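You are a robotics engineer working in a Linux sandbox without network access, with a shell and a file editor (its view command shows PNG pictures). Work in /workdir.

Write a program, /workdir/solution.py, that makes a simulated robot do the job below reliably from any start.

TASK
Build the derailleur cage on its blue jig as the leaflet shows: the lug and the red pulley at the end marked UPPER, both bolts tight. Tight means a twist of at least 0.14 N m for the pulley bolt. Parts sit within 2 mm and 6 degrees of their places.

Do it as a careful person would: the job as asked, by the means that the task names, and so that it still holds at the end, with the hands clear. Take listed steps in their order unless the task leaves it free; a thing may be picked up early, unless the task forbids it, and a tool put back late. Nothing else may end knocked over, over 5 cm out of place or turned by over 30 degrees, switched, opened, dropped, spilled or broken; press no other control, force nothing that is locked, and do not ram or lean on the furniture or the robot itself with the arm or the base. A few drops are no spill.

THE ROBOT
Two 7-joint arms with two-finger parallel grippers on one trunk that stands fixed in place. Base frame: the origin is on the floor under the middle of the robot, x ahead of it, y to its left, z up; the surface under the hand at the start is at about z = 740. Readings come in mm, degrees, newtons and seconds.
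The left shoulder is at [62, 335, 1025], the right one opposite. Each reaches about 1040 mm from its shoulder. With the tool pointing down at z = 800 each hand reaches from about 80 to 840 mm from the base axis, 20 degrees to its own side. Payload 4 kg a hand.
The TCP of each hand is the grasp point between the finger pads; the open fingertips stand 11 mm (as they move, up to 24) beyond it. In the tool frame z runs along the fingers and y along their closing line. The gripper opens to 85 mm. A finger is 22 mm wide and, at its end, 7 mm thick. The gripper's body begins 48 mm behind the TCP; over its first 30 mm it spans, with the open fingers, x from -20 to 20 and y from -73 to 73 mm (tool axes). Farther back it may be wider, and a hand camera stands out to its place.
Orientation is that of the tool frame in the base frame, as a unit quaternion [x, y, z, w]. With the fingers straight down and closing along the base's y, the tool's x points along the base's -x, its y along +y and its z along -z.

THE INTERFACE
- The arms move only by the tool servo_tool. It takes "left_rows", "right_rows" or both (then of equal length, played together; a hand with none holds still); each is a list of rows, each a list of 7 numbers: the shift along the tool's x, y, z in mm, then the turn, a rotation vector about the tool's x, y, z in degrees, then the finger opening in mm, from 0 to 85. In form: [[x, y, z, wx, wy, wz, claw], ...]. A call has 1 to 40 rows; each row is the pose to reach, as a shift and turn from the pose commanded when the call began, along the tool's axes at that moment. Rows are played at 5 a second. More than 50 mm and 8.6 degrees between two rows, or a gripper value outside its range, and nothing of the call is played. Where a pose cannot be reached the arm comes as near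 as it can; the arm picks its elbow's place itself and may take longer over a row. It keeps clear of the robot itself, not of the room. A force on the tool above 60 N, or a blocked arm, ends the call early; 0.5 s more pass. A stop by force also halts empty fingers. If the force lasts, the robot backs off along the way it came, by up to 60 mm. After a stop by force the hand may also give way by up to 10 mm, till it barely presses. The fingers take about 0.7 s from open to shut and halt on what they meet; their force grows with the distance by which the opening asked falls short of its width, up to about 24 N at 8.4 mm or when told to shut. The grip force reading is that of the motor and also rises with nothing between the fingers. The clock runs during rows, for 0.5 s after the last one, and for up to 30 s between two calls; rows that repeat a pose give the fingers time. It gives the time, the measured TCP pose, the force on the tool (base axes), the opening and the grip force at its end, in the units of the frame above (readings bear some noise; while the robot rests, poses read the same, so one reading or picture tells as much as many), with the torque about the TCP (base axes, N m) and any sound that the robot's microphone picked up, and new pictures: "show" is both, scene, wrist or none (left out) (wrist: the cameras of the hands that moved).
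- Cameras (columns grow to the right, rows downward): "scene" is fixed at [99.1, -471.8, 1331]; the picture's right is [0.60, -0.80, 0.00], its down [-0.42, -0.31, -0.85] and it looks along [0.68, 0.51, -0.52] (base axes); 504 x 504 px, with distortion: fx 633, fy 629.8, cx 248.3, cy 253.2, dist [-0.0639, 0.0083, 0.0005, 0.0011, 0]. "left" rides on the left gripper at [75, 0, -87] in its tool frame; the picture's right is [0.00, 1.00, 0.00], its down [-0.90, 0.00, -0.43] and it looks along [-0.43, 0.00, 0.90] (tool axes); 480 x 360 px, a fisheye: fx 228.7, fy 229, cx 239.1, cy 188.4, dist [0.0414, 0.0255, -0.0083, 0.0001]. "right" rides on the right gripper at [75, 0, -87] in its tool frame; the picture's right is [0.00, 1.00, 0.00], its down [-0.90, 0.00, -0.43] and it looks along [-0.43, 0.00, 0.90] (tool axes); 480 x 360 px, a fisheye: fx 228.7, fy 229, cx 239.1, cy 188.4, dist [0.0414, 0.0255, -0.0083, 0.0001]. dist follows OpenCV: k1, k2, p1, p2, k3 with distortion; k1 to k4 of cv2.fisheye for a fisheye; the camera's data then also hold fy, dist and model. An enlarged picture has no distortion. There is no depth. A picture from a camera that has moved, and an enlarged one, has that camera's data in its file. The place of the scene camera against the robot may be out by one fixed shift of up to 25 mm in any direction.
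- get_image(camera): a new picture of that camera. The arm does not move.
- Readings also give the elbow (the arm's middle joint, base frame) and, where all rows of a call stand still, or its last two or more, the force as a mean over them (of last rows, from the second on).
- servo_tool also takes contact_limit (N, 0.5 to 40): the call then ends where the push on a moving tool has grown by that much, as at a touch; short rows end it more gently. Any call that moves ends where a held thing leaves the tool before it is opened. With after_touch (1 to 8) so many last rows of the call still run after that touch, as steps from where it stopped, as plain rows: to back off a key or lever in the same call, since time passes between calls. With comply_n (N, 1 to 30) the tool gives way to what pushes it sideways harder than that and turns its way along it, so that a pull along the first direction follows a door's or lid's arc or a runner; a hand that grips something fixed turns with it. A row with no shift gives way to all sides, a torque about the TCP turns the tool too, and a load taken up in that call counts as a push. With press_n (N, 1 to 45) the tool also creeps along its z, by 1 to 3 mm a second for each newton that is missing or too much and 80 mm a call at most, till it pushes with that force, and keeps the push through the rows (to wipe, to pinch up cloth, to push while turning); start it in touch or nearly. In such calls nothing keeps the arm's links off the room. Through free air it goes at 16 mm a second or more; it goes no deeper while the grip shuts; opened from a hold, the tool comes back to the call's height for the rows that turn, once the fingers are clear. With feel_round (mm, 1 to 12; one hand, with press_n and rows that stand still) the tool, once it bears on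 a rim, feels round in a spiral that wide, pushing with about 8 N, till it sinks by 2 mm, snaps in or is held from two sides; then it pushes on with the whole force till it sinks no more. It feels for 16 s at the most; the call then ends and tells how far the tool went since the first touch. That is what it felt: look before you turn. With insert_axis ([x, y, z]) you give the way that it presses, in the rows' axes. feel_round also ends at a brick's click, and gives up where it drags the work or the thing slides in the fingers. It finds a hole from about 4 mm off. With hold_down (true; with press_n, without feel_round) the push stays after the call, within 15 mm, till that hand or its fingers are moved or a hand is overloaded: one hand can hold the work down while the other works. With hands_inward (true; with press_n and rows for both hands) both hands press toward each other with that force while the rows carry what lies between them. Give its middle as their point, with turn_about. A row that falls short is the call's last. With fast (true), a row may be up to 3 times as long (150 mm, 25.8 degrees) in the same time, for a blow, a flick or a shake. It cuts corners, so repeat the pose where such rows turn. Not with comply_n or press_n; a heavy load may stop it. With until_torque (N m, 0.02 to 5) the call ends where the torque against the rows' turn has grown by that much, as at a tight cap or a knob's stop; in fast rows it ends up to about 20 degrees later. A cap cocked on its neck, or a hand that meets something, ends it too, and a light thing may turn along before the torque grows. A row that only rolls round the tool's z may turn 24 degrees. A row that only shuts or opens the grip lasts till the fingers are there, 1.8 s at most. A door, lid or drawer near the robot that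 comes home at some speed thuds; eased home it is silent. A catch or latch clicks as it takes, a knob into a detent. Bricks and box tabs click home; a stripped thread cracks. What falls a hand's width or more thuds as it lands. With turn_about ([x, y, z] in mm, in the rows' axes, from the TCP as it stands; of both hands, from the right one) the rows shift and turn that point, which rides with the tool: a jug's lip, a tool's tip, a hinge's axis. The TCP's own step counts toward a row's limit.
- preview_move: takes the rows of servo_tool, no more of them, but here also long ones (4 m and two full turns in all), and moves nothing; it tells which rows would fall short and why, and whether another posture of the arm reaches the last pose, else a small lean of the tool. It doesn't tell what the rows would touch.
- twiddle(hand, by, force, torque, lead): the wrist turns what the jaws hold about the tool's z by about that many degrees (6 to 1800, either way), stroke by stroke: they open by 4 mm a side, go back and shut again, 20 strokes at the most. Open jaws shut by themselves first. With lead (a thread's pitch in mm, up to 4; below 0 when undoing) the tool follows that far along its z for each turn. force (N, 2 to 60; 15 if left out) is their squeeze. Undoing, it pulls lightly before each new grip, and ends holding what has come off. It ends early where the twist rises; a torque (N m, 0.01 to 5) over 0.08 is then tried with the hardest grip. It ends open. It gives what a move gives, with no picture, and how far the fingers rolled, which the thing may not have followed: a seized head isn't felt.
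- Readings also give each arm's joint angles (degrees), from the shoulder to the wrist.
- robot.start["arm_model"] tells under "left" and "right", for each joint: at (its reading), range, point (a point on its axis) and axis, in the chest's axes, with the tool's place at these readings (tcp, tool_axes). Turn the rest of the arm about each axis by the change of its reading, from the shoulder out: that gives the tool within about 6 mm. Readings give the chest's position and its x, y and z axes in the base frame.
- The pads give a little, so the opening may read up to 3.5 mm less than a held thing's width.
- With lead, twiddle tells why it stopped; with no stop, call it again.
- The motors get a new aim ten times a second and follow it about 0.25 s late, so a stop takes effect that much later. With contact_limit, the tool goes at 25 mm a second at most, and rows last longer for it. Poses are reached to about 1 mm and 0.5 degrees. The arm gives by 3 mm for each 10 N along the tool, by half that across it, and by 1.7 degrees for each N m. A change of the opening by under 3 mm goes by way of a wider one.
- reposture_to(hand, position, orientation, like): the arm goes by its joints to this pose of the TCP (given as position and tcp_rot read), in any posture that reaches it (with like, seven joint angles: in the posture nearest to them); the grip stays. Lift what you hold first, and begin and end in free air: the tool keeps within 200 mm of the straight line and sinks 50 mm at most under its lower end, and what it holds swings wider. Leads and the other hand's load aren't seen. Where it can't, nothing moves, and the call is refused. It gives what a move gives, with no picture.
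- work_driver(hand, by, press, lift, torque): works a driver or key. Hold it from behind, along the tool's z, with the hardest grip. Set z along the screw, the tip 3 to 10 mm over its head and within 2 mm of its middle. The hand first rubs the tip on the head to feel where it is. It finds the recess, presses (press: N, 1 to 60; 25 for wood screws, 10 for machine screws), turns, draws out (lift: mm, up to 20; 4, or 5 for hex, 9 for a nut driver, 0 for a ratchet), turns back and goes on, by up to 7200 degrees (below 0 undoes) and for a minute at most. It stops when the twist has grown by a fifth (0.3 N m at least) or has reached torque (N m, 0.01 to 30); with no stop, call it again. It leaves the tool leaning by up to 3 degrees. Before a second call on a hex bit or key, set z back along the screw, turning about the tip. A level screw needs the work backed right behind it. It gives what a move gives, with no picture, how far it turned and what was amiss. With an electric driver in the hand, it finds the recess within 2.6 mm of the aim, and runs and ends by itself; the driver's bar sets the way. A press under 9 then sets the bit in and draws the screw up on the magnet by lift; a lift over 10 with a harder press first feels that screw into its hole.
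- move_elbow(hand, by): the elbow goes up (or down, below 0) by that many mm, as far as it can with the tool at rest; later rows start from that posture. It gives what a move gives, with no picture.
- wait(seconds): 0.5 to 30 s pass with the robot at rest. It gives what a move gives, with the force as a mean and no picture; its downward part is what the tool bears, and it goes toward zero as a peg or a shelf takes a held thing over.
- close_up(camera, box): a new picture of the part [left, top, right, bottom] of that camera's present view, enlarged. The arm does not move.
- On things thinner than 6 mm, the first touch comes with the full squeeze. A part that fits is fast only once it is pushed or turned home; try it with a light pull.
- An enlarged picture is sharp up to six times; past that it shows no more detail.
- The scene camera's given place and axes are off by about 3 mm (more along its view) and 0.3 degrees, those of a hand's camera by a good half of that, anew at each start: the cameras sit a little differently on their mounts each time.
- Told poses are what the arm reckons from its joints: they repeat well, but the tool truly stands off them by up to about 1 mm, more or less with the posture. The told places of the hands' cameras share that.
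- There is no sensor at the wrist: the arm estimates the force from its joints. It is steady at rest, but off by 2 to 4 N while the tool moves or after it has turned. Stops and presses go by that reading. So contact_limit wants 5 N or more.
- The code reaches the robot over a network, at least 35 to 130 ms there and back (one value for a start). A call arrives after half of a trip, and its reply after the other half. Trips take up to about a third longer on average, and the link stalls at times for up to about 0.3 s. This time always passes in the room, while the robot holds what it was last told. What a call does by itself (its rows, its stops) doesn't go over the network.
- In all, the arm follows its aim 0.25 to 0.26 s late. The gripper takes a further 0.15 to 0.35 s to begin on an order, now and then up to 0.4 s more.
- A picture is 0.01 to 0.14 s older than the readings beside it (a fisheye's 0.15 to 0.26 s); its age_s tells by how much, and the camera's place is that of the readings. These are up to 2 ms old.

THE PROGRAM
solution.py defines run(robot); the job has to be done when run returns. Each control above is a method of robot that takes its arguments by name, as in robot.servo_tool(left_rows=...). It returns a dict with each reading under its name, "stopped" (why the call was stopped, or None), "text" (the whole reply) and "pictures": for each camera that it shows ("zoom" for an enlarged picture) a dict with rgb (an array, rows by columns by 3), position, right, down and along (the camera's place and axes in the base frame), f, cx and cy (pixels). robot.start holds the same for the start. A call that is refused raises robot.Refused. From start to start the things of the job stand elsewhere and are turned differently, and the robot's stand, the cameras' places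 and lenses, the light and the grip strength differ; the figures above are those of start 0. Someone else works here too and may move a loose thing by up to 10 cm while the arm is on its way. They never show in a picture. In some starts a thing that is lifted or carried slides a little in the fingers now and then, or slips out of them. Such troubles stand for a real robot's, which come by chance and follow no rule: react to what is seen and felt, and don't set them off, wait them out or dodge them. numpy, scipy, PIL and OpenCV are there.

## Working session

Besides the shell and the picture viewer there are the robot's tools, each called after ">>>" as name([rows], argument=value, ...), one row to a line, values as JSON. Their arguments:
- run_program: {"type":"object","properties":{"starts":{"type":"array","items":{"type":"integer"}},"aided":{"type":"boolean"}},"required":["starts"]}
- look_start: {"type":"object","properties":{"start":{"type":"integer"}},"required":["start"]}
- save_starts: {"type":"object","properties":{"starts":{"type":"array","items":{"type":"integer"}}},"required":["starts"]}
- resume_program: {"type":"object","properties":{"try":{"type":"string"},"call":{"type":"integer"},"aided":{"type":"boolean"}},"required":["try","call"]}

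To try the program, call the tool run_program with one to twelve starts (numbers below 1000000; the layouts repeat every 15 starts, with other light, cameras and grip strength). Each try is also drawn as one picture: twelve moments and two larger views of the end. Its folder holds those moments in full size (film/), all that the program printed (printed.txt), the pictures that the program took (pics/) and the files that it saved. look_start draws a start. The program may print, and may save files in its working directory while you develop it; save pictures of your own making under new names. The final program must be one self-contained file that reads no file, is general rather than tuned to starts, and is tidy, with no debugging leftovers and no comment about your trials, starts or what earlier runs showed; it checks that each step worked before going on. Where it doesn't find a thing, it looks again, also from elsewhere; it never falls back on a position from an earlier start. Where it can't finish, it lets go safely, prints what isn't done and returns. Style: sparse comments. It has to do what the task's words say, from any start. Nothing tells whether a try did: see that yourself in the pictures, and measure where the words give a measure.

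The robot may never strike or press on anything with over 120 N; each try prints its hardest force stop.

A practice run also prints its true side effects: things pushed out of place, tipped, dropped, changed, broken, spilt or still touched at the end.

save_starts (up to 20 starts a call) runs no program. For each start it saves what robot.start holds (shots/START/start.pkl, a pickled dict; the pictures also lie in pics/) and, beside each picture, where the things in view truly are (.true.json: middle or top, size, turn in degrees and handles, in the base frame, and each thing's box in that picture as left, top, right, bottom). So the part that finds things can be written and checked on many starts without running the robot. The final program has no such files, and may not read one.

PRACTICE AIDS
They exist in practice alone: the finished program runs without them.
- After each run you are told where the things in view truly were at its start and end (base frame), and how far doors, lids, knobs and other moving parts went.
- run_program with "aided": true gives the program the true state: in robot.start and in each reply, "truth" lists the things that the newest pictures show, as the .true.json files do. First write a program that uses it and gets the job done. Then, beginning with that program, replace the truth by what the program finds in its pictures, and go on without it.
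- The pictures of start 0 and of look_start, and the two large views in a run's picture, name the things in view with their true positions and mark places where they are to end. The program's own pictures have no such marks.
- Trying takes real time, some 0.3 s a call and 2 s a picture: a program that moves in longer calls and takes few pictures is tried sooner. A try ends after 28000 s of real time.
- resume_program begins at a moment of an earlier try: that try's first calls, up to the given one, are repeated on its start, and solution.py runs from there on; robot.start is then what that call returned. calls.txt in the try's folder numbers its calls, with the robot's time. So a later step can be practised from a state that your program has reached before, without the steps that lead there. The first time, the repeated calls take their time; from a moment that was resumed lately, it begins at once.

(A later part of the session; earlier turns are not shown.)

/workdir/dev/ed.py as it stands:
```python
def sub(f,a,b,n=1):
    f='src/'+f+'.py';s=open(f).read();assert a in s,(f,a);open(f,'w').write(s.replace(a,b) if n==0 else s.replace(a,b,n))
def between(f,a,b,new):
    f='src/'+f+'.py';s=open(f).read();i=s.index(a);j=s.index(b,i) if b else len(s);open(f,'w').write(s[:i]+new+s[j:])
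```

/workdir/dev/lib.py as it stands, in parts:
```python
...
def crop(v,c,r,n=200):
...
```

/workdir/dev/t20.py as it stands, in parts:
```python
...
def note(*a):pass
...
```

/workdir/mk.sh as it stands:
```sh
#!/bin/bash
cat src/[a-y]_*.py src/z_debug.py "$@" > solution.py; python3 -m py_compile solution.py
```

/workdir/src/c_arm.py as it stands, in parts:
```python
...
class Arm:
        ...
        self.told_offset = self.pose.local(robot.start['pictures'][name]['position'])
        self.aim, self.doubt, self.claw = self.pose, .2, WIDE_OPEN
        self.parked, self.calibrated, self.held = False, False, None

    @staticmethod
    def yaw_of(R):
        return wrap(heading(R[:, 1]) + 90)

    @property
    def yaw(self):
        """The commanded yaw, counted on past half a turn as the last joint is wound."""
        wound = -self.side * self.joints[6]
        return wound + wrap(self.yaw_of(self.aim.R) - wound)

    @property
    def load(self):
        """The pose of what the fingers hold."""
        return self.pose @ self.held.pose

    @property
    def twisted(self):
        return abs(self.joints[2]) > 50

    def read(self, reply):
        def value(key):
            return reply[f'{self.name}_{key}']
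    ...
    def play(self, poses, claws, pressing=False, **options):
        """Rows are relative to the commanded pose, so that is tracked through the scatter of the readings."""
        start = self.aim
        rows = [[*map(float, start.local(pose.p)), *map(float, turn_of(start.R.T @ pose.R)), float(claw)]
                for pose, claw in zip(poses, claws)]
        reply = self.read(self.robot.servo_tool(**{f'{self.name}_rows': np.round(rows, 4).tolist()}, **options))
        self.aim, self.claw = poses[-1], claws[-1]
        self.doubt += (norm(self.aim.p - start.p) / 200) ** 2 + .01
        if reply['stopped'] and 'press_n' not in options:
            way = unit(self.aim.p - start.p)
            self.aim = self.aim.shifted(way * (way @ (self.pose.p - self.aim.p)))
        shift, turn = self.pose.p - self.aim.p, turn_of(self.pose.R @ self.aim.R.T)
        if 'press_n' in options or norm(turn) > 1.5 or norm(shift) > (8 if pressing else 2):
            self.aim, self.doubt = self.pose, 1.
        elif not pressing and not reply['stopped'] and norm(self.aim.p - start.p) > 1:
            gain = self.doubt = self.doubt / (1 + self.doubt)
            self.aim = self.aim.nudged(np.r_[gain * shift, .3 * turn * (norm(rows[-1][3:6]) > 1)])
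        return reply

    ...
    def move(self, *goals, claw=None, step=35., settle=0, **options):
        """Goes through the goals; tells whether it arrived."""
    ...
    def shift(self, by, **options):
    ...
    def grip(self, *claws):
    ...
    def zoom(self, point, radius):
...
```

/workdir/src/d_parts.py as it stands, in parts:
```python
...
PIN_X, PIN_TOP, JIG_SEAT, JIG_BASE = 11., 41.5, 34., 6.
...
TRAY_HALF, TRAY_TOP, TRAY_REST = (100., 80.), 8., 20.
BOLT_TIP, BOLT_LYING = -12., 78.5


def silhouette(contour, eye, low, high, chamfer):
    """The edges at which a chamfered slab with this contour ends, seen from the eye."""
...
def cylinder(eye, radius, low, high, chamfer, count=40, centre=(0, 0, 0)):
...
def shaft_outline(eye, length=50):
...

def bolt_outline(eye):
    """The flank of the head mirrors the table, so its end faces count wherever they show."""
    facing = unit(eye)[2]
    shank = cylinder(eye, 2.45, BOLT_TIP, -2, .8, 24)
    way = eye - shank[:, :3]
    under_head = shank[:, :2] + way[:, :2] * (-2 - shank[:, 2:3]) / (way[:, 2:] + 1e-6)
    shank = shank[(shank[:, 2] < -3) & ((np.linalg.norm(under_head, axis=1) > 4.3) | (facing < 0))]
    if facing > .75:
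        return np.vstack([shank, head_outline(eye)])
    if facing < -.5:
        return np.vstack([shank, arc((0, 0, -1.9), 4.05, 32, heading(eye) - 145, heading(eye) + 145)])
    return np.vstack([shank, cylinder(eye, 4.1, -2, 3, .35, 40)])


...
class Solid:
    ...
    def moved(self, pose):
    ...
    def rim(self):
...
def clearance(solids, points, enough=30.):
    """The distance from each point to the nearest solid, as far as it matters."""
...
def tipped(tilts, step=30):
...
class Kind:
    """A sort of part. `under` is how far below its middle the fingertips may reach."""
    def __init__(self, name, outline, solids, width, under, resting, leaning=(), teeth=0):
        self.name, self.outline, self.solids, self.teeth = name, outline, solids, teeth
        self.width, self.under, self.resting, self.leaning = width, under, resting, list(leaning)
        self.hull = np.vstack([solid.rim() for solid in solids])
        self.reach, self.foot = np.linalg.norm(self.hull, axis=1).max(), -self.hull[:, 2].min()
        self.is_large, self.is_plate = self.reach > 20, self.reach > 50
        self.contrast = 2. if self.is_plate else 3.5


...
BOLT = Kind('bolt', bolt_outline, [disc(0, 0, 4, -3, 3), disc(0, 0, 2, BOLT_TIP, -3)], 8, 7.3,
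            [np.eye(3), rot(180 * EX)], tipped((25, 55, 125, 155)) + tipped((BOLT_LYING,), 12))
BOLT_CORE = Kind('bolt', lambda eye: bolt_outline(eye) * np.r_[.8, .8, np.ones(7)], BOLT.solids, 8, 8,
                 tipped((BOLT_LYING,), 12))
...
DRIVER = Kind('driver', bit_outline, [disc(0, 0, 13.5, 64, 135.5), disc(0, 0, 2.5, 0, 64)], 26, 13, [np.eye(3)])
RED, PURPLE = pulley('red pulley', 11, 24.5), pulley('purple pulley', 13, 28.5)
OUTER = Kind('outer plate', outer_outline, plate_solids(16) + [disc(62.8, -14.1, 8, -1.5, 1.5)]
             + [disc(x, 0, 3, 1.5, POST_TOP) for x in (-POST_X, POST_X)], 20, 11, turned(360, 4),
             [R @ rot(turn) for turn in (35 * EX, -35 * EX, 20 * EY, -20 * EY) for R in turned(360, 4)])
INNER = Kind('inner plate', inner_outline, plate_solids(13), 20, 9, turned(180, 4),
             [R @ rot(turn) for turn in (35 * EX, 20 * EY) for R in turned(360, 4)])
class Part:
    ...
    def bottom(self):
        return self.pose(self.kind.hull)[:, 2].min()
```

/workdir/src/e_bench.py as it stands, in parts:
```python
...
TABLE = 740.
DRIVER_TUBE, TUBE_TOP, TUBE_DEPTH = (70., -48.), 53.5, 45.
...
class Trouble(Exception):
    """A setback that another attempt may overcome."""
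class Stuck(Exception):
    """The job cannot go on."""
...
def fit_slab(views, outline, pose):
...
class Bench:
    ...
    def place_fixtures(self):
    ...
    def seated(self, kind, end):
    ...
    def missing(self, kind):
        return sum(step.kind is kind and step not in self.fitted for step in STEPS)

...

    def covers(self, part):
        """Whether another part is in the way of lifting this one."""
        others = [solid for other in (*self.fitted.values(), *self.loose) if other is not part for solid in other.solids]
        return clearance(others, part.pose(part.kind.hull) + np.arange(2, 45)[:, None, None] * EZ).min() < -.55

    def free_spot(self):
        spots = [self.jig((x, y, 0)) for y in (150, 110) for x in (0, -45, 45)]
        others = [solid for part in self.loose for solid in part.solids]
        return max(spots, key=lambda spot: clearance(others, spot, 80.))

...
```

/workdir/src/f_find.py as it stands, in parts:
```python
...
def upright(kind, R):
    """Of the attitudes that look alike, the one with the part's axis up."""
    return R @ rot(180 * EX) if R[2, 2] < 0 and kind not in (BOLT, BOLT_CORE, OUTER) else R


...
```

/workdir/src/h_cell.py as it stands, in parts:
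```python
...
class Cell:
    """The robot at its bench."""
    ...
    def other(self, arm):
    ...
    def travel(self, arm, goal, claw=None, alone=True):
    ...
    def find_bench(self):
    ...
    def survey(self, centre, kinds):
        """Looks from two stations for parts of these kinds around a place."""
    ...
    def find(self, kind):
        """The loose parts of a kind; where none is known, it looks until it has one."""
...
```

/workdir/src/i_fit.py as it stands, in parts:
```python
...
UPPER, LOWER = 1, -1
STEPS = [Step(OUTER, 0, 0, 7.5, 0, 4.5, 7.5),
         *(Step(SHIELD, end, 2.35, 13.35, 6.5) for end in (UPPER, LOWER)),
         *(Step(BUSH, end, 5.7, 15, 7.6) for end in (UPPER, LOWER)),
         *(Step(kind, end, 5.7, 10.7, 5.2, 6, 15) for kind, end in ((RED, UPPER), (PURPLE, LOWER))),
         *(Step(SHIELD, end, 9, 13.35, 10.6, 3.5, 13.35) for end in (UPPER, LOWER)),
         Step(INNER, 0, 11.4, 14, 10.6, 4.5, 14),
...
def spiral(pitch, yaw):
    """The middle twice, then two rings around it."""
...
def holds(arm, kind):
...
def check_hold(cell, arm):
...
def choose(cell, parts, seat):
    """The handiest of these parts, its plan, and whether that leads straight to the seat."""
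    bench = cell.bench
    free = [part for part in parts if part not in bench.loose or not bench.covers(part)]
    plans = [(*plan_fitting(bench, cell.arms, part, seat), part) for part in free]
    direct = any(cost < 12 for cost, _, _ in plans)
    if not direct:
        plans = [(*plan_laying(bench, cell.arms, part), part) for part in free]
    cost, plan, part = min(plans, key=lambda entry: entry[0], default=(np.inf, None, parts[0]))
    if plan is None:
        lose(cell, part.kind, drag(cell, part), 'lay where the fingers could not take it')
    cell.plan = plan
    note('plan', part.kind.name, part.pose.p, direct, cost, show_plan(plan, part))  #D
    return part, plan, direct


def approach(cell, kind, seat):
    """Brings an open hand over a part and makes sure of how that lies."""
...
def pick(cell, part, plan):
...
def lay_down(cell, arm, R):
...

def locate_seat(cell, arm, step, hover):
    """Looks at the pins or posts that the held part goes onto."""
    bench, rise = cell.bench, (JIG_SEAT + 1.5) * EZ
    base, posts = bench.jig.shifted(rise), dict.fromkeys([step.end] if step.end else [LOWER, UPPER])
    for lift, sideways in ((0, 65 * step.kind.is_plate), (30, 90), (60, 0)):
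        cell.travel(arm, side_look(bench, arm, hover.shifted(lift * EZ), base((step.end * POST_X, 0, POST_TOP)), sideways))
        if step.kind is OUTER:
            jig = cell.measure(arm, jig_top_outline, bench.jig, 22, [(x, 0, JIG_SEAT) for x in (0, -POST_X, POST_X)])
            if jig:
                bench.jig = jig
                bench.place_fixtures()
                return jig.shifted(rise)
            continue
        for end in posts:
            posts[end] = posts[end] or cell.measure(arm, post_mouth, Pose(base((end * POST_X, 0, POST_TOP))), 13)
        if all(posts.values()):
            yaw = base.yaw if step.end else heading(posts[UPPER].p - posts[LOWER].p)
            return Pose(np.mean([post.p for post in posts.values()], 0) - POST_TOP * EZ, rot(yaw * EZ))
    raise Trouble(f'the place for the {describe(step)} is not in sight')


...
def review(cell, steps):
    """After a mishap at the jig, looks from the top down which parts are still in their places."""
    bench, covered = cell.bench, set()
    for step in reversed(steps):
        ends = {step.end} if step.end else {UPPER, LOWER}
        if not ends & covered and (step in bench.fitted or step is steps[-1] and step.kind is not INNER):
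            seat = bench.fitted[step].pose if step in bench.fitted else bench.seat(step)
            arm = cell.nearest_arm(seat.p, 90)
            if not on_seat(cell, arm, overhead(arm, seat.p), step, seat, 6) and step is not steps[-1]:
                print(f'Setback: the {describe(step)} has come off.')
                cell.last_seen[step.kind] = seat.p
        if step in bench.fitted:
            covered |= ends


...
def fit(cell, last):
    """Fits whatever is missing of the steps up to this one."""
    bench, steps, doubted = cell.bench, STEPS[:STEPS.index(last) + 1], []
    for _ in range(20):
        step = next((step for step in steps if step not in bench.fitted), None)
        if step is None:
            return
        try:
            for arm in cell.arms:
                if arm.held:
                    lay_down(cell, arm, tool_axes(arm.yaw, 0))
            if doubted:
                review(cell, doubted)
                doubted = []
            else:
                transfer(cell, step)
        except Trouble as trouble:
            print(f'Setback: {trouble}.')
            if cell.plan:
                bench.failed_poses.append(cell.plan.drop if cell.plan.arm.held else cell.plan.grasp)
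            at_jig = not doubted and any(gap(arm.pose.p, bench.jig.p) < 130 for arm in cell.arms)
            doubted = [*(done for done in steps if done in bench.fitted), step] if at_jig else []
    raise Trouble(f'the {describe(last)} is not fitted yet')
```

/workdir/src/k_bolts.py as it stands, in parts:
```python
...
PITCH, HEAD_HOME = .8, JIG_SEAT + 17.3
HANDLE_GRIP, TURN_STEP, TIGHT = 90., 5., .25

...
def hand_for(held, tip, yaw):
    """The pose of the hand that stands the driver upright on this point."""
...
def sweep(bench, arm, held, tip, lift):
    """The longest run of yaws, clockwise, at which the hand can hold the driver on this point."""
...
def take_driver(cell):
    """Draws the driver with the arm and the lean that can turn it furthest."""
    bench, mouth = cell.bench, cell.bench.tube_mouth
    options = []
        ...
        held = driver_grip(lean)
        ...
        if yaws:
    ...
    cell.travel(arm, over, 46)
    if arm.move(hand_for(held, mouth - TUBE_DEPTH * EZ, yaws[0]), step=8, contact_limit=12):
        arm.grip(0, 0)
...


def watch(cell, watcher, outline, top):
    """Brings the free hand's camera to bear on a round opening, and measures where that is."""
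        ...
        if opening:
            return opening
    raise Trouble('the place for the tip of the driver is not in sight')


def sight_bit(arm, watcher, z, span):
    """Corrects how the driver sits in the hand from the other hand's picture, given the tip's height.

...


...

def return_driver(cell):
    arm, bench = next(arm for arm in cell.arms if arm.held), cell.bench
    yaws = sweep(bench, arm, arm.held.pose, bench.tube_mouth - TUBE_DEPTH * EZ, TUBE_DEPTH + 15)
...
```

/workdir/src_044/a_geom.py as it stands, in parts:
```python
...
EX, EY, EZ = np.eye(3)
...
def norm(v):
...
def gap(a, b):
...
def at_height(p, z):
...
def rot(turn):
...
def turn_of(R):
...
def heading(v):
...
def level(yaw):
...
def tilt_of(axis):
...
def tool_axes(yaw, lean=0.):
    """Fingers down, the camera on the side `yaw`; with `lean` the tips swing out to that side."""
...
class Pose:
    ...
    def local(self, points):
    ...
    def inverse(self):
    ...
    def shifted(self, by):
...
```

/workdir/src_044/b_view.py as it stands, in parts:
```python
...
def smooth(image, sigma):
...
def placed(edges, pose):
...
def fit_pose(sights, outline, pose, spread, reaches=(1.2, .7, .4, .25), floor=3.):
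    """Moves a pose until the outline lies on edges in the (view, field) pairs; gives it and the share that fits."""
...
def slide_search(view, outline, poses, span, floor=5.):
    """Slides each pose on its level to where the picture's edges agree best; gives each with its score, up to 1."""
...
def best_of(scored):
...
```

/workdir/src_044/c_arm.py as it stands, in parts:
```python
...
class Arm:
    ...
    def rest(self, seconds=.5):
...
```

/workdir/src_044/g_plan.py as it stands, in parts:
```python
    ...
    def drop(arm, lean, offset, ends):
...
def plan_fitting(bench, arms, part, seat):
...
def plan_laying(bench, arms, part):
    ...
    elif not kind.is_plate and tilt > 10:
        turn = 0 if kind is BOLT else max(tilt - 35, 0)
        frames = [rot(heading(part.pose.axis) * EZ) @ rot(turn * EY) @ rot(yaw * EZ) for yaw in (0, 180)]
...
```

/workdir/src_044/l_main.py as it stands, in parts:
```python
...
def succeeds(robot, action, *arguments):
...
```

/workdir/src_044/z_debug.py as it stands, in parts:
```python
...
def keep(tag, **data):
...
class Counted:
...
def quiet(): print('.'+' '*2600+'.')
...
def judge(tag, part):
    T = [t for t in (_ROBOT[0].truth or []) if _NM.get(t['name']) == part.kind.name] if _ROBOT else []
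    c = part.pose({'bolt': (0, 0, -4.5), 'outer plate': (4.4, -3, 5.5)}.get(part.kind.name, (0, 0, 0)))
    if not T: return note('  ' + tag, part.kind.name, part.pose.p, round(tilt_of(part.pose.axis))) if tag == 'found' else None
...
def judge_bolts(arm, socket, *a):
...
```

```bash
cd /workdir; cp -r src src_045; cat > /tmp/e.py <<'EOF'
exec(open('dev/ed.py').read())
sub('c_arm', "norm(turn) > 1.5 or norm(shift) > (8 if pressing else 2):", "norm(turn) > (4 if pressing else 1.5) or norm(shift) > (8 if pressing else 2):")
between('k_bolts', 'def sight_bit', 'def return_driver', '''def sight_bit(arm, watcher, opening, yaw):
    """Holds the tip over an opening and corrects how the driver sits in the hand from the other hand's picture.

    The driver tilts about the closing line of the fingers, which shows only where the camera looks along that."""
    hover_bit(arm, opening + 13 * EZ, yaw)
    guess, pivot = arm.load, arm.pose.R[:, 1]
    view = watcher.zoom(guess.p, 20)
    tilts = np.arange(-3, 4) if abs(pivot @ level(heading(guess.p - view.pose.p))) > .7 else [0]
    pose = guess
    for outline, step, reach in ((bit_outline, 3, 9), (shaft_outline, 2, 1), (shaft_outline, .7, 1)):
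        poses = [Pose(pose.p, rot(step * tilt * pivot) @ pose.R) for tilt in tilts]
        score, found = best_of(slide_search(view, outline, poses, reach))
        if outline is bit_outline and score < .45:
            note('bit not seen', score)  #D
            return
        pose = found if outline is bit_outline else Pose(pose.p, found.R)
    pose.p = fit_pose([(view, -smooth(view.rgb.mean(2), .8))], bit_outline, pose, (5, 5, .01, 2, 2, .01))[0].p
    note('bit', pose.p - guess.p, turn_of(pose.R @ guess.R.T) @ pivot, score, pose.local(arm.pose(5 * EZ)))  #D
    keep('bit', views=[view], outline='bit_outline', fit=pose, score=score)  #D
    arm.held.pose = arm.pose.inverse() @ pose


def hover_bit(arm, point, yaw):
    """Brings the tip to a point, upward first."""
    rise = max(point[2] - arm.aim(arm.held.pose.p)[2], 0)
    arm.move(arm.aim.shifted(rise * EZ), hand_for(arm.held.pose, point, yaw), step=4, settle=2)


def probe(arm, spot, yaw, above=3.):
    """Lowers the tip onto a spot; gives how far below that it comes to rest."""
    hover_bit(arm, spot + above * EZ, yaw)
    arm.shift(-(above + 14) * EZ, step=1, contact_limit=7, pressing=True)
    judge_bolts(arm, spot)  #D
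    return spot[2] - arm.load.p[2]


def gauge_bit(arm, watcher, opening, yaw, surround):
    """Finds where the tip is: by sight, and its height by a touch on the surface beside the opening."""
    sight_bit(arm, watcher, opening, yaw)
    depth = probe(arm, at_height(opening + 7.5 * watcher.across(opening), surround), yaw, 12)
    if depth < 9:
        arm.held.pose.p += depth * arm.pose.R[2]
    sight_bit(arm, watcher, opening, yaw)


def set_bit(arm, watcher, socket, yaw):
    """Feels for the place where the bit sinks below the rim of the head; gives the height of that rim."""
    gauge_bit(arm, watcher, socket, yaw, TABLE + HEAD_HOME - 3)
    rise = np.clip(-probe(arm, socket + 2.8 * watcher.across(socket), yaw, 6), -.5, 3)
    ray = watcher.eye - socket
    socket = socket + ray * rise / ray[2]
    for offset in spiral(.8, heading(ray))[1:]:
        if probe(arm, socket + offset, yaw) > .6:
            return socket[2]
    hover_bit(arm, socket + 15 * EZ, yaw)
    raise Trouble('the bit does not find the socket')


def is_tight(twists):
    """The readings scatter, so few of them have to be well over the mark."""
    return any(np.mean(twists[-n:]) > TIGHT + max(.4 / n ** .5 - .08, .02) for n in range(3, len(twists) + 1))


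def twist_home(arm, rim, yaws, twists):
    """Turns clockwise until the bolt is tight or the hand can turn no further.

    Once the bit is in, it eases off after each step, and the difference between the two readings goes into twists."""
    def torque_at(yaw):
        spot[:] = at_height((spot + arm.load.p) / 2, arm.load.p[2] - 5)
        arm.move(hand_for(arm.held.pose, spot, yaw), pressing=True, settle=1)
        judge_bolts(arm, at_height(spot, rim), round(yaw), arm.torque[2])  #D
        return arm.torque[2]

    spot, yaw, engaged_at, step = arm.aim(arm.held.pose.p), yaws[0], yaws[0] - 55, TURN_STEP
    while yaw > yaws[-1] and not is_tight(twists):
        if arm.load.p[2] < rim - 2:
            engaged_at = max(engaged_at, yaw)
        yaw -= step
        loaded = torque_at(yaw)
        if yaw + EASE < engaged_at:
            twists.append(loaded - torque_at(yaw + EASE))
            step = 1 if twists[-1] > .3 else TURN_STEP
    note('twists', np.array(twists), is_tight(twists))  #D
    torque_at(yaw + .7 * EASE)


def draw_bit(arm, watcher, pulley):
    """Draws the bit out with a waggle, and makes sure that the cage stays on the jig."""
    def pulley_range():
        view = watcher.zoom(pulley.pose.p, 40)
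        poses = [Pose(pulley.pose.p, R) for R in pulley.kind.resting]
        return gap(best_of(slide_search(view, pulley.kind.outline, poses, 10))[1].p, view.pose.p)

    def is_free_at(rise):
        for _ in range(3):
            if arm.load.p[2] < bottom[2] + rise - .8:
                arm.shift((bottom[2] + rise - arm.load.p[2]) * EZ, step=1.5, settle=1)
        lifted = pulley_range() - at_rest
        note('drawn', arm.load.p - bottom, lifted)  #D
        return lifted < 2

    bottom, yaw, at_rest = arm.load.p, arm.yaw, pulley_range()
    for swing in (4, 7, 10, 7, 10, 13):
        poses = [hand_for(arm.held.pose, bottom + rise * EZ + (.5 + swing / 15) * level(70 * k) * (rise < 5),
                          yaw + swing * level(90 * k)[1]) for k, rise in enumerate(np.linspace(-1, 5.5, 13))]
        arm.move(*poses, settle=1, pressing=True)
        if is_free_at(5.5) and is_free_at(8.5):
            judge_bolts(arm, bottom)  #D
            return
        arm.shift((bottom[2] - 1 - arm.load.p[2]) * EZ, step=1, contact_limit=9, pressing=True)
    raise Stuck('the bit is jammed in a bolt')


def tighten(cell, end):
    """One hand works the driver while the camera of the other watches its tip."""
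    arm = next((arm for arm in cell.arms if arm.held), None) or take_driver(cell)
    watcher, top = cell.other(arm), cell.bench.seated(BOLT, end).pose.p + 3 * EZ
    pulley, twists = cell.bench.seated(RED if end == UPPER else PURPLE, end), []
    for attempt in range(8):
        yaws = sweep(cell.bench, arm, arm.held.pose, top, 15)
        if len(yaws) < 14 or gap(arm.held.pose.local(5 * EZ), (0, 0)) > 7:
            return_driver(cell)
            raise Trouble('the driver has shifted in the fingers')
        if attempt == 0:
            cell.travel(arm, hand_for(arm.held.pose, top + 15 * EZ, yaws[0]))
        socket = watch(cell, watcher, head_face, top)
        pulley.pose.p[:2] = socket[:2]
        check_hold(cell, arm)
        twist_home(arm, set_bit(arm, watcher, socket, yaws[0]), yaws, twists)
        draw_bit(arm, watcher, pulley)
        sight_bit(arm, watcher, socket, min(yaws, key=abs))
        if is_tight(twists):
            return
    raise Trouble('a bolt does not come tight')


def enter_tube(cell, arm, yaw):
    """Brings the bit into the mouth of its holder; gives where that is."""
    watcher, mouth = cell.other(arm), cell.bench.tube_mouth
    cell.travel(arm, hand_for(arm.held.pose, mouth + 15 * EZ, yaw))
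    with suppress(Trouble):
        mouth = watch(cell, watcher, tube_outline, mouth)
    check_hold(cell, arm)
    gauge_bit(arm, watcher, mouth, yaw, mouth[2])
    for offset in spiral(2.2, yaw)[1:]:
        check_hold(cell, arm)
        if probe(arm, mouth + offset, yaw) > 8:
            return mouth + offset
    hover_bit(arm, mouth + 20 * EZ, yaw)
    raise Trouble('the driver does not go into its holder')


''')
sub('k_bolts', "            return opening\n", "            return opening.p\n")
sub('k_bolts', "HANDLE_GRIP, TURN_STEP, TIGHT = 90., 5., .25", "HANDLE_GRIP, TURN_STEP, EASE, TIGHT = 90., 5., 14., .14")
sub('c_arm', '''    @property
    def twisted(self):''', '''    @property
    def eye(self):
        return self.pose(self.lens.pose.p)

    def across(self, point):
        """The level direction across the camera's line of sight to a point."""
        return level(heading(point - self.eye) + 90)

    @property
    def twisted(self):''')
between('e_bench', '    def covers', '    def free_spot', '''    def covers(self, part):
        """Whether another part lies over this one."""
        lids = [solid for other in (*self.fitted.values(), *self.loose) if other is not part for solid in other.solids
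                if solid.half[2] < 3 and solid.pose.p[2] > part.pose.p[2]]
        return clearance(lids, part.pose(part.kind.hull) + np.arange(2, 45)[:, None, None] * EZ).min() < -.55

''')
EOF
python3 /tmp/e.py; ./mk.sh dev/none.py; ls; ls runs 2>/dev/null | tail -15; cat lg.sh sm.sh; cat dev/r.py; cat dev/e22.py
```

```text
__pycache__
dev
lg.sh
mk.sh
mont.py
pics
pl.sh
runs
shots
sm.sh
solution.py
src
src_039
src_044
src_045
start0
044_start53
044_start55
044_start57
045_start60
045_start61
045_start62
045_start63
045_start64
045_start65
045_start66
045_start67
045_start68
045_start69
045_start70
045_start71
#!/bin/bash
# lg.sh RUNGLOB PATTERN [FROM] [TO]
for f in runs/$1/printed.txt; do echo "## $f"; awk -v a=${3:-0} -v b=${4:-99999} '{if(match($0,/^\[[0-9]+\]/))n=substr($0,2,RLENGTH-2)+0; if(n>=a&&n<=b)print}' $f | grep -E "$2" | sed 's/  */ /g; s/\.0,/,/g; s/\[ /[/g; s/servo_tool //; s/[,\x27]//g' | cut -c1-${W:-130}; done
#!/bin/bash
# summary of runs
for d in runs/$1; do f=$d/printed.txt; echo "## $d $(tail -n1 $d/calls.txt)"; awk '{if(match($0,/^\[[0-9]+\]/))n=substr($0,1,RLENGTH); if($0~/=====/)s=$4" "$5" "$6" "$7" "$8; if($0~/Setback|Giving|Not done|is built|Traceback|Error|is tight|crack|thud|sound|heard|left the|leaves|out of reach|blocked/)print n, $0}' $f | sed 's/  */ /g' | cut -c1-${W:-130} | uniq -f1 -c | sed 's/^ *1 //; s/^ *//' | head -${H:-14}; done
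def again(robot,jig,n):
    robot=Counted(robot)
    if 'arm_model' not in robot.start: robot.start['arm_model']={n:{'point':[0,[62,335*s,0]]} for n,s in(('left',1),('right',-1))}
    cell=Cell(robot);J=Pose((*jig,TABLE),rot(90*EZ))
    B=cell.bench=Bench(J,Pose(J.p+(10,185,0)),Pose(J.p+(10,-185,0)),[])
    for st in STEPS[:n]:B.fitted[st]=Part(st.kind,B.seat(st))
    for a in cell.arms:a.claw=0. if 20<a.opening<27 and robot.start[a.name+'_grasp_force']>10 else min(max(a.opening,0),85)
    return robot,cell,B
def run(robot):
    robot,cell,B=again(robot,(690,30),12)
    L,R=cell.arms
    L.move(L.aim.shifted((0,40,60)),claw=85.,settle=5);L.calibrate()
    R.claw=0.;R.held=Part(DRIVER,driver_grip(round(float(np.degrees(np.arcsin(R.pose.R[2,0]))))));B.driver=[]
    R.held.pose.p+=(0,3,0)
    cell.stowing_yaw=16.;cell.last_seen[DRIVER]=B.tube_mouth
    print(succeeds(robot,return_driver,cell))
    quiet()
```

```bash
cd /workdir; cat > /tmp/e.py <<'EOF'
exec(open('dev/ed.py').read())
sub('i_fit', "    plans = [(*plan_fitting(bench, cell.arms, part, seat), part) for part in free]", "    plans = [(*plan_fitting(bench, cell.arms, part, seat), part) for part in free if seat]")
sub('i_fit', '''        if step in bench.fitted:
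            covered |= ends
''', '''        if step in bench.fitted or step.kind.teeth:
            covered |= ends
        elif step.kind is INNER and any(part.top > TABLE + JIG_SEAT + 10 for part in cell.find(INNER)):
            set_aside(cell, INNER)
''')
sub('i_fit', '''def locate_seat(''', '''def set_aside(cell, kind):
    part, plan, _ = approach(cell, kind, None)
    pick(cell, part, plan)
    lay_down(cell, plan.arm, plan.drop.R)


def locate_seat(''')
sub('i_fit', '''            at_jig = not doubted and any(gap(arm.pose.p, bench.jig.p) < 130 for arm in cell.arms)
            doubted = [*(done for done in steps if done in bench.fitted), step] if at_jig else []
''', '''            if not doubted and any(gap(arm.pose.p, bench.jig.p) < 130 for arm in cell.arms):
                doubted = [*(done for done in steps if done in bench.fitted), step]
''')
sub('d_parts', '''        return self.pose(self.kind.hull)[:, 2].min()
''', '''        return self.pose(self.kind.hull)[:, 2].min()

    @property
    def top(self):
        return self.pose(self.kind.hull)[:, 2].max()
''')
EOF
python3 /tmp/e.py; ./mk.sh dev/none.py; ls runs/045_start60 runs/045_start60/film; ls runs/045_start60/pics | tail -8; grep -n "def \|^class " src/b_view.py; sed -n '/^def sightings/,/^def bright/p' src/b_view.py; sed -n '/^def slide_search/,/^def sightings/p' src/b_view.py
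```

```text
runs/045_start60:
calls.txt
film
film.png
keep.pkl
pics
printed.txt
solution.py

runs/045_start60/film:
00_0s.png
01_55s.png
02_81s.png
03_116s.png
04_170s.png
05_212s.png
06_297s.png
07_378s.png
08_549s.png
09_772s.png
10_864s.png
11_995s.png
541_zoom.json
541_zoom.png
543_zoom.json
543_zoom.png
570_zoom.json
570_zoom.png
572_zoom.json
572_zoom.png
3:class View:
6:    def __init__(self, picture, pose=None, hand=None, opening=0.):
17:    def _bend(self, angle):
21:    def project(self, points):
33:    def rays(self, pixels):
46:    def on_plane(self, pixels, z):
50:    def inside(self, pixels, margin=0):
53:    def shows(self, points):
66:    def scale(self, point):
70:    def soft(self, sigma):
75:    def edges(self, sigma, floor):
85:    def by_hue(self):
92:    def from_above(self, centre, half, pitch):
105:def told_pose(picture):
110:def sample(image, pixels):
116:def smooth(image, sigma):
120:def line(a, b, count, outward):
127:def arc(centre, radius, count, start=0., end=None, hole=False, u=EX, v=EY):
134:def placed(edges, pose):
138:def edge_pixels(view, edges):
146:def find_edges(field, pixels, across, reach):
161:def fit_pose(sights, outline, pose, spread, reaches=(1.2, .7, .4, .25), floor=3.):
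194:def template(view, outline, pose):
203:def slide_search(view, outline, poses, span, floor=5.):
222:def best_of(scored):
226:def sightings(view, outline, attitudes, z, pitch, floor, least):
248:def bright_spots(view, z):
253:    def features(rgb):
268:def outer_contours(mask):
272:def crossing(eyes, points):
279:def colour_sights(views):
def sightings(view, outline, attitudes, z, pitch, floor, least):
    """Scans a whole picture for an outline in any of these attitudes; gives scores and poses on the level z."""
    corners = view.on_plane(view.size * [[0, .5], [1, .5], [.5, 0], [.5, 1]], z)
    low, high = corners.min(0), corners.max(0)
    top, held = view.from_above((low + high) / 2, np.minimum(high - low, 600)[:2] / 2, pitch)
    field = top.edges(1.2, floor) * held[..., None]
    best, which = np.zeros(held.shape, np.float32), np.zeros(held.shape, int)
    for index, R in enumerate(attitudes):
        pose = Pose((low + high) / 2, R)
        pixels, angles = template(top, outline, pose)
        cells = np.round(pixels - top.project(pose.p)).astype(int)
        reach = abs(cells).max()
        kernel = np.zeros((2 * reach + 1, 2 * reach + 1, 2), np.float32)
        np.add.at(kernel, (cells[:, 1] + reach, cells[:, 0] + reach), angles / len(cells))
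        score = sum(cv2.filter2D(field[..., k], -1, kernel[..., k], borderType=cv2.BORDER_CONSTANT) for k in (0, 1))
        which[score > best] = index
        best = np.maximum(best, score)
    peaks = (best > least) & (best == cv2.dilate(best, np.ones((15, 15), np.uint8)))
    return [(float(best[row, column]), Pose(top.on_plane((column, row), z), attitudes[which[row, column]]))
            for row, column in np.argwhere(peaks)]


def bright_spots(view, z):
def slide_search(view, outline, poses, span, floor=5.):
    """Slides each pose on its level to where the picture's edges agree best; gives each with its score, up to 1."""
    scale = view.scale(poses[0].p)
    sigma = float(max(round(.22 * scale), 1))
    field = view.edges(sigma, floor)
    ticks = np.linspace(-1, 1, 2 * int(span * scale / sigma + 2) + 1) * span * scale
    shifts = np.stack(np.meshgrid(ticks, ticks), -1).reshape(-1, 1, 2)
    results = []
    for pose in poses:
        pixels, angles = template(view, outline, pose)
        if len(pixels) < 8:
            results.append((0., pose))
            continue
        scores = np.einsum('spk,pk->s', sample(field, pixels + shifts), angles) / len(pixels)
        point = view.on_plane(view.project(pose.p) + shifts[scores.argmax(), 0], pose.p[2])
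        results.append((float(scores.max()), Pose(point, pose.R)))
    return results


def best_of(scored):
    return max(scored, key=lambda entry: entry[0])


def sightings(view, outline, attitudes, z, pitch, floor, least):
```

```bash
cd /workdir; python3 -c "
from PIL import Image
a=Image.open('runs/045_start60/film/11_995s.png');print(a.size)
b=Image.open('runs/045_start60/film.png');print(b.size)
w,h=b.size
b.crop((0,int(h*.55),w,h)).save('pics/a.png')
"; grep -n "driver" shots/0/pics/*scene.true.json | head -3; python3 - <<'EOF'
import json,glob
for f in glob.glob('/workdir/shots/0/pics/*scene.true.json'):
    d=json.load(open(f))
    for t in (d if isinstance(d,list) else d.get('things',d)):
        if 'driver' in str(t): print(t)
EOF
```

```text
(640, 400)
(1280, 1000)
```

View /workdir/pics/a.png

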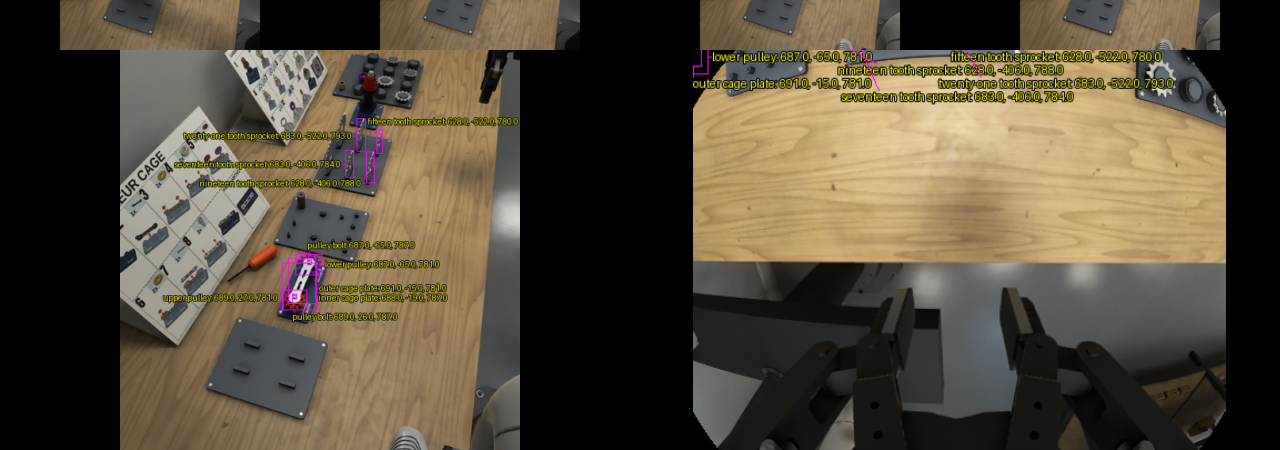

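```bash
cd /workdir; cat > /tmp/e.py <<'EOF'
exec(open('dev/ed.py').read())
sub('d_parts', "BOLT_TIP, BOLT_LYING = -12., 78.5\n", "BOLT_TIP, BOLT_LYING = -12., 78.5\nHANDLE_GRIP = 90.\nDRIVER_TIP = Pose(-HANDLE_GRIP * EZ)\n")
sub('d_parts', "def bolt_outline(eye):", '''def handle_outline(eye):
    return np.vstack([cylinder(eye, 13, -26, 45.5, 3, 28), placed(shaft_outline(eye)[::3], DRIVER_TIP)])


def bolt_outline(eye):''')
sub('d_parts', "self.reach > 20, self.reach > 50", "self.reach > 20, self.hull[:, 0].max() > 50")
sub('d_parts', "RED, PURPLE = ", '''HANDLE = Kind('driver', handle_outline, [solid.moved(DRIVER_TIP) for solid in DRIVER.solids], 26, 50,
              tipped((90,), 4), tipped((80, 100), 4))
RED, PURPLE = ''')
sub('e_bench', "        return sum(step.kind is kind and step not in self.fitted for step in STEPS)", "        return sum(step.kind is kind and step not in self.fitted for step in STEPS) + (kind is HANDLE)")
sub('f_find', "(BOLT, BOLT_CORE, OUTER) else R", "(BOLT, BOLT_CORE, OUTER, HANDLE) else R")
sub('g_plan', "turn = 0 if kind is BOLT else", "turn = 0 if kind in (BOLT, HANDLE) else")
sub('k_bolts', "HANDLE_GRIP, TURN_STEP, EASE, TIGHT = 90., 5., 14., .14", "TURN_STEP, EASE, TIGHT = 5., 14., .14")
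sub('k_bolts', '"""Draws the driver with the arm and the lean that can turn it furthest."""', '"""Draws the driver with the arm and the lean that can turn it furthest; None where the holder is empty."""')
between('k_bolts', "    if arm.move(hand_for(held, mouth - TUBE_DEPTH", "def watch", '''    arrived = arm.move(hand_for(held, mouth - TUBE_DEPTH * EZ, yaws[0]), step=8, contact_limit=12)
    if arrived:
        arm.grip(0, 0)
        bench.driver = []
    if not holds(arm, DRIVER):
        arm.grip(46, 46)
        arm.move(over, step=10)
        if arrived:
            return None
        raise Trouble('the fingers did not get round the driver')
    arm.held, cell.stowing_yaw = Part(DRIVER, held), yaws[-1]
    arm.shift((TUBE_DEPTH + 15) * EZ, step=6)
    check_hold(cell, arm)
    return arm


def pick_up_driver(cell):
    """Takes the driver from where it has fallen, in a grip that can stand it in its holder."""
    seat = Pose(cell.bench.tube_mouth + (HANDLE_GRIP - TUBE_DEPTH) * EZ)
    cell.last_seen[HANDLE] = cell.last_seen.get(DRIVER, seat.p)
    for _ in range(3):
        part, plan, direct = approach(cell, HANDLE, seat)
        pick(cell, part, plan)
        if direct:
            plan.arm.held, cell.stowing_yaw = Part(DRIVER, plan.arm.held.pose @ DRIVER_TIP), Arm.yaw_of(plan.drop.R)
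            return plan.arm
        lay_down(cell, plan.arm, plan.drop.R)
    raise Trouble('the driver lies awkwardly')


def arm_with_driver(cell):
    for arm in cell.arms:
        if arm.held and arm.held.kind is DRIVER:
            return arm
    empty_hands(cell)
    return take_driver(cell) or pick_up_driver(cell)


''')
between('k_bolts', "    arm = next((arm for arm in cell.arms if arm.held), None) or take_driver(cell)", "        socket = watch(", '''    top = cell.bench.seated(BOLT, end).pose.p + 3 * EZ
    pulley, twists = cell.bench.seated(RED if end == UPPER else PURPLE, end), []
    for _ in range(8):
        arm = arm_with_driver(cell)
        watcher, held = cell.other(arm), arm.held.pose
        yaws = sweep(cell.bench, arm, held, top, 15)
        if len(yaws) < 14 or gap(held.local(5 * EZ), (0, 0)) > 7 or tilt_of(-held.axis) > 46:
            return_driver(cell)
            continue
        if gap(arm.load.p, top) > 20:
            cell.travel(arm, hand_for(held, top + 15 * EZ, yaws[0]))
''')
sub('k_bolts', "    arm, bench = next(arm for arm in cell.arms if arm.held), cell.bench", "    arm, bench = arm_with_driver(cell), cell.bench")
sub('i_fit', '''def set_aside(''', '''def empty_hands(cell):
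    for arm in cell.arms:
        if arm.held:
            lay_down(cell, arm, tool_axes(arm.yaw))


def set_aside(''')
sub('i_fit', '''            for arm in cell.arms:
                if arm.held:
                    lay_down(cell, arm, tool_axes(arm.yaw, 0))
''', '''            empty_hands(cell)
''')
sub('l_main', '''    for arm in cell.arms:
        if arm.held and arm.held.kind is DRIVER:
            return_driver(cell)
        elif arm.held:
            lay_down(cell, arm, tool_axes(arm.yaw))
''', '''    if any(arm.held and arm.held.kind is DRIVER for arm in cell.arms):
        return_driver(cell)
    empty_hands(cell)
''')
sub('z_debug', "'outer plate': (4.4, -3, 5.5)}", "'outer plate': (4.4, -3, 5.5), 'driver': (0, 0, -22.3)}")
EOF
python3 /tmp/e.py; cat > dev/e23.py <<'EOF'
def run(robot):
    robot=Counted(robot);cell=Cell(robot);cell.find_bench();B=cell.bench
    B.parts_tray = fit_slab(cell.survey(B.parts_tray((30, 15, 0)), [PURPLE]), tray_outline, B.parts_tray);B.place_fixtures()
    arm=take_driver(cell)
    k=int(robot.start['left_position'][0]*10)%3
    top=B.jig([(-46,25,50),(0,70,50),(30,-60,50)][k])
    cell.travel(arm,hand_for(arm.held.pose,top+15*EZ,0))
    arm.grip(46,46,46,46,0,0)
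    with suppress(Trouble):check_hold(cell,arm)
    print(succeeds(robot,return_driver,cell))
    quiet()
EOF
./mk.sh dev/e23.py
```

```text
(no output)
```

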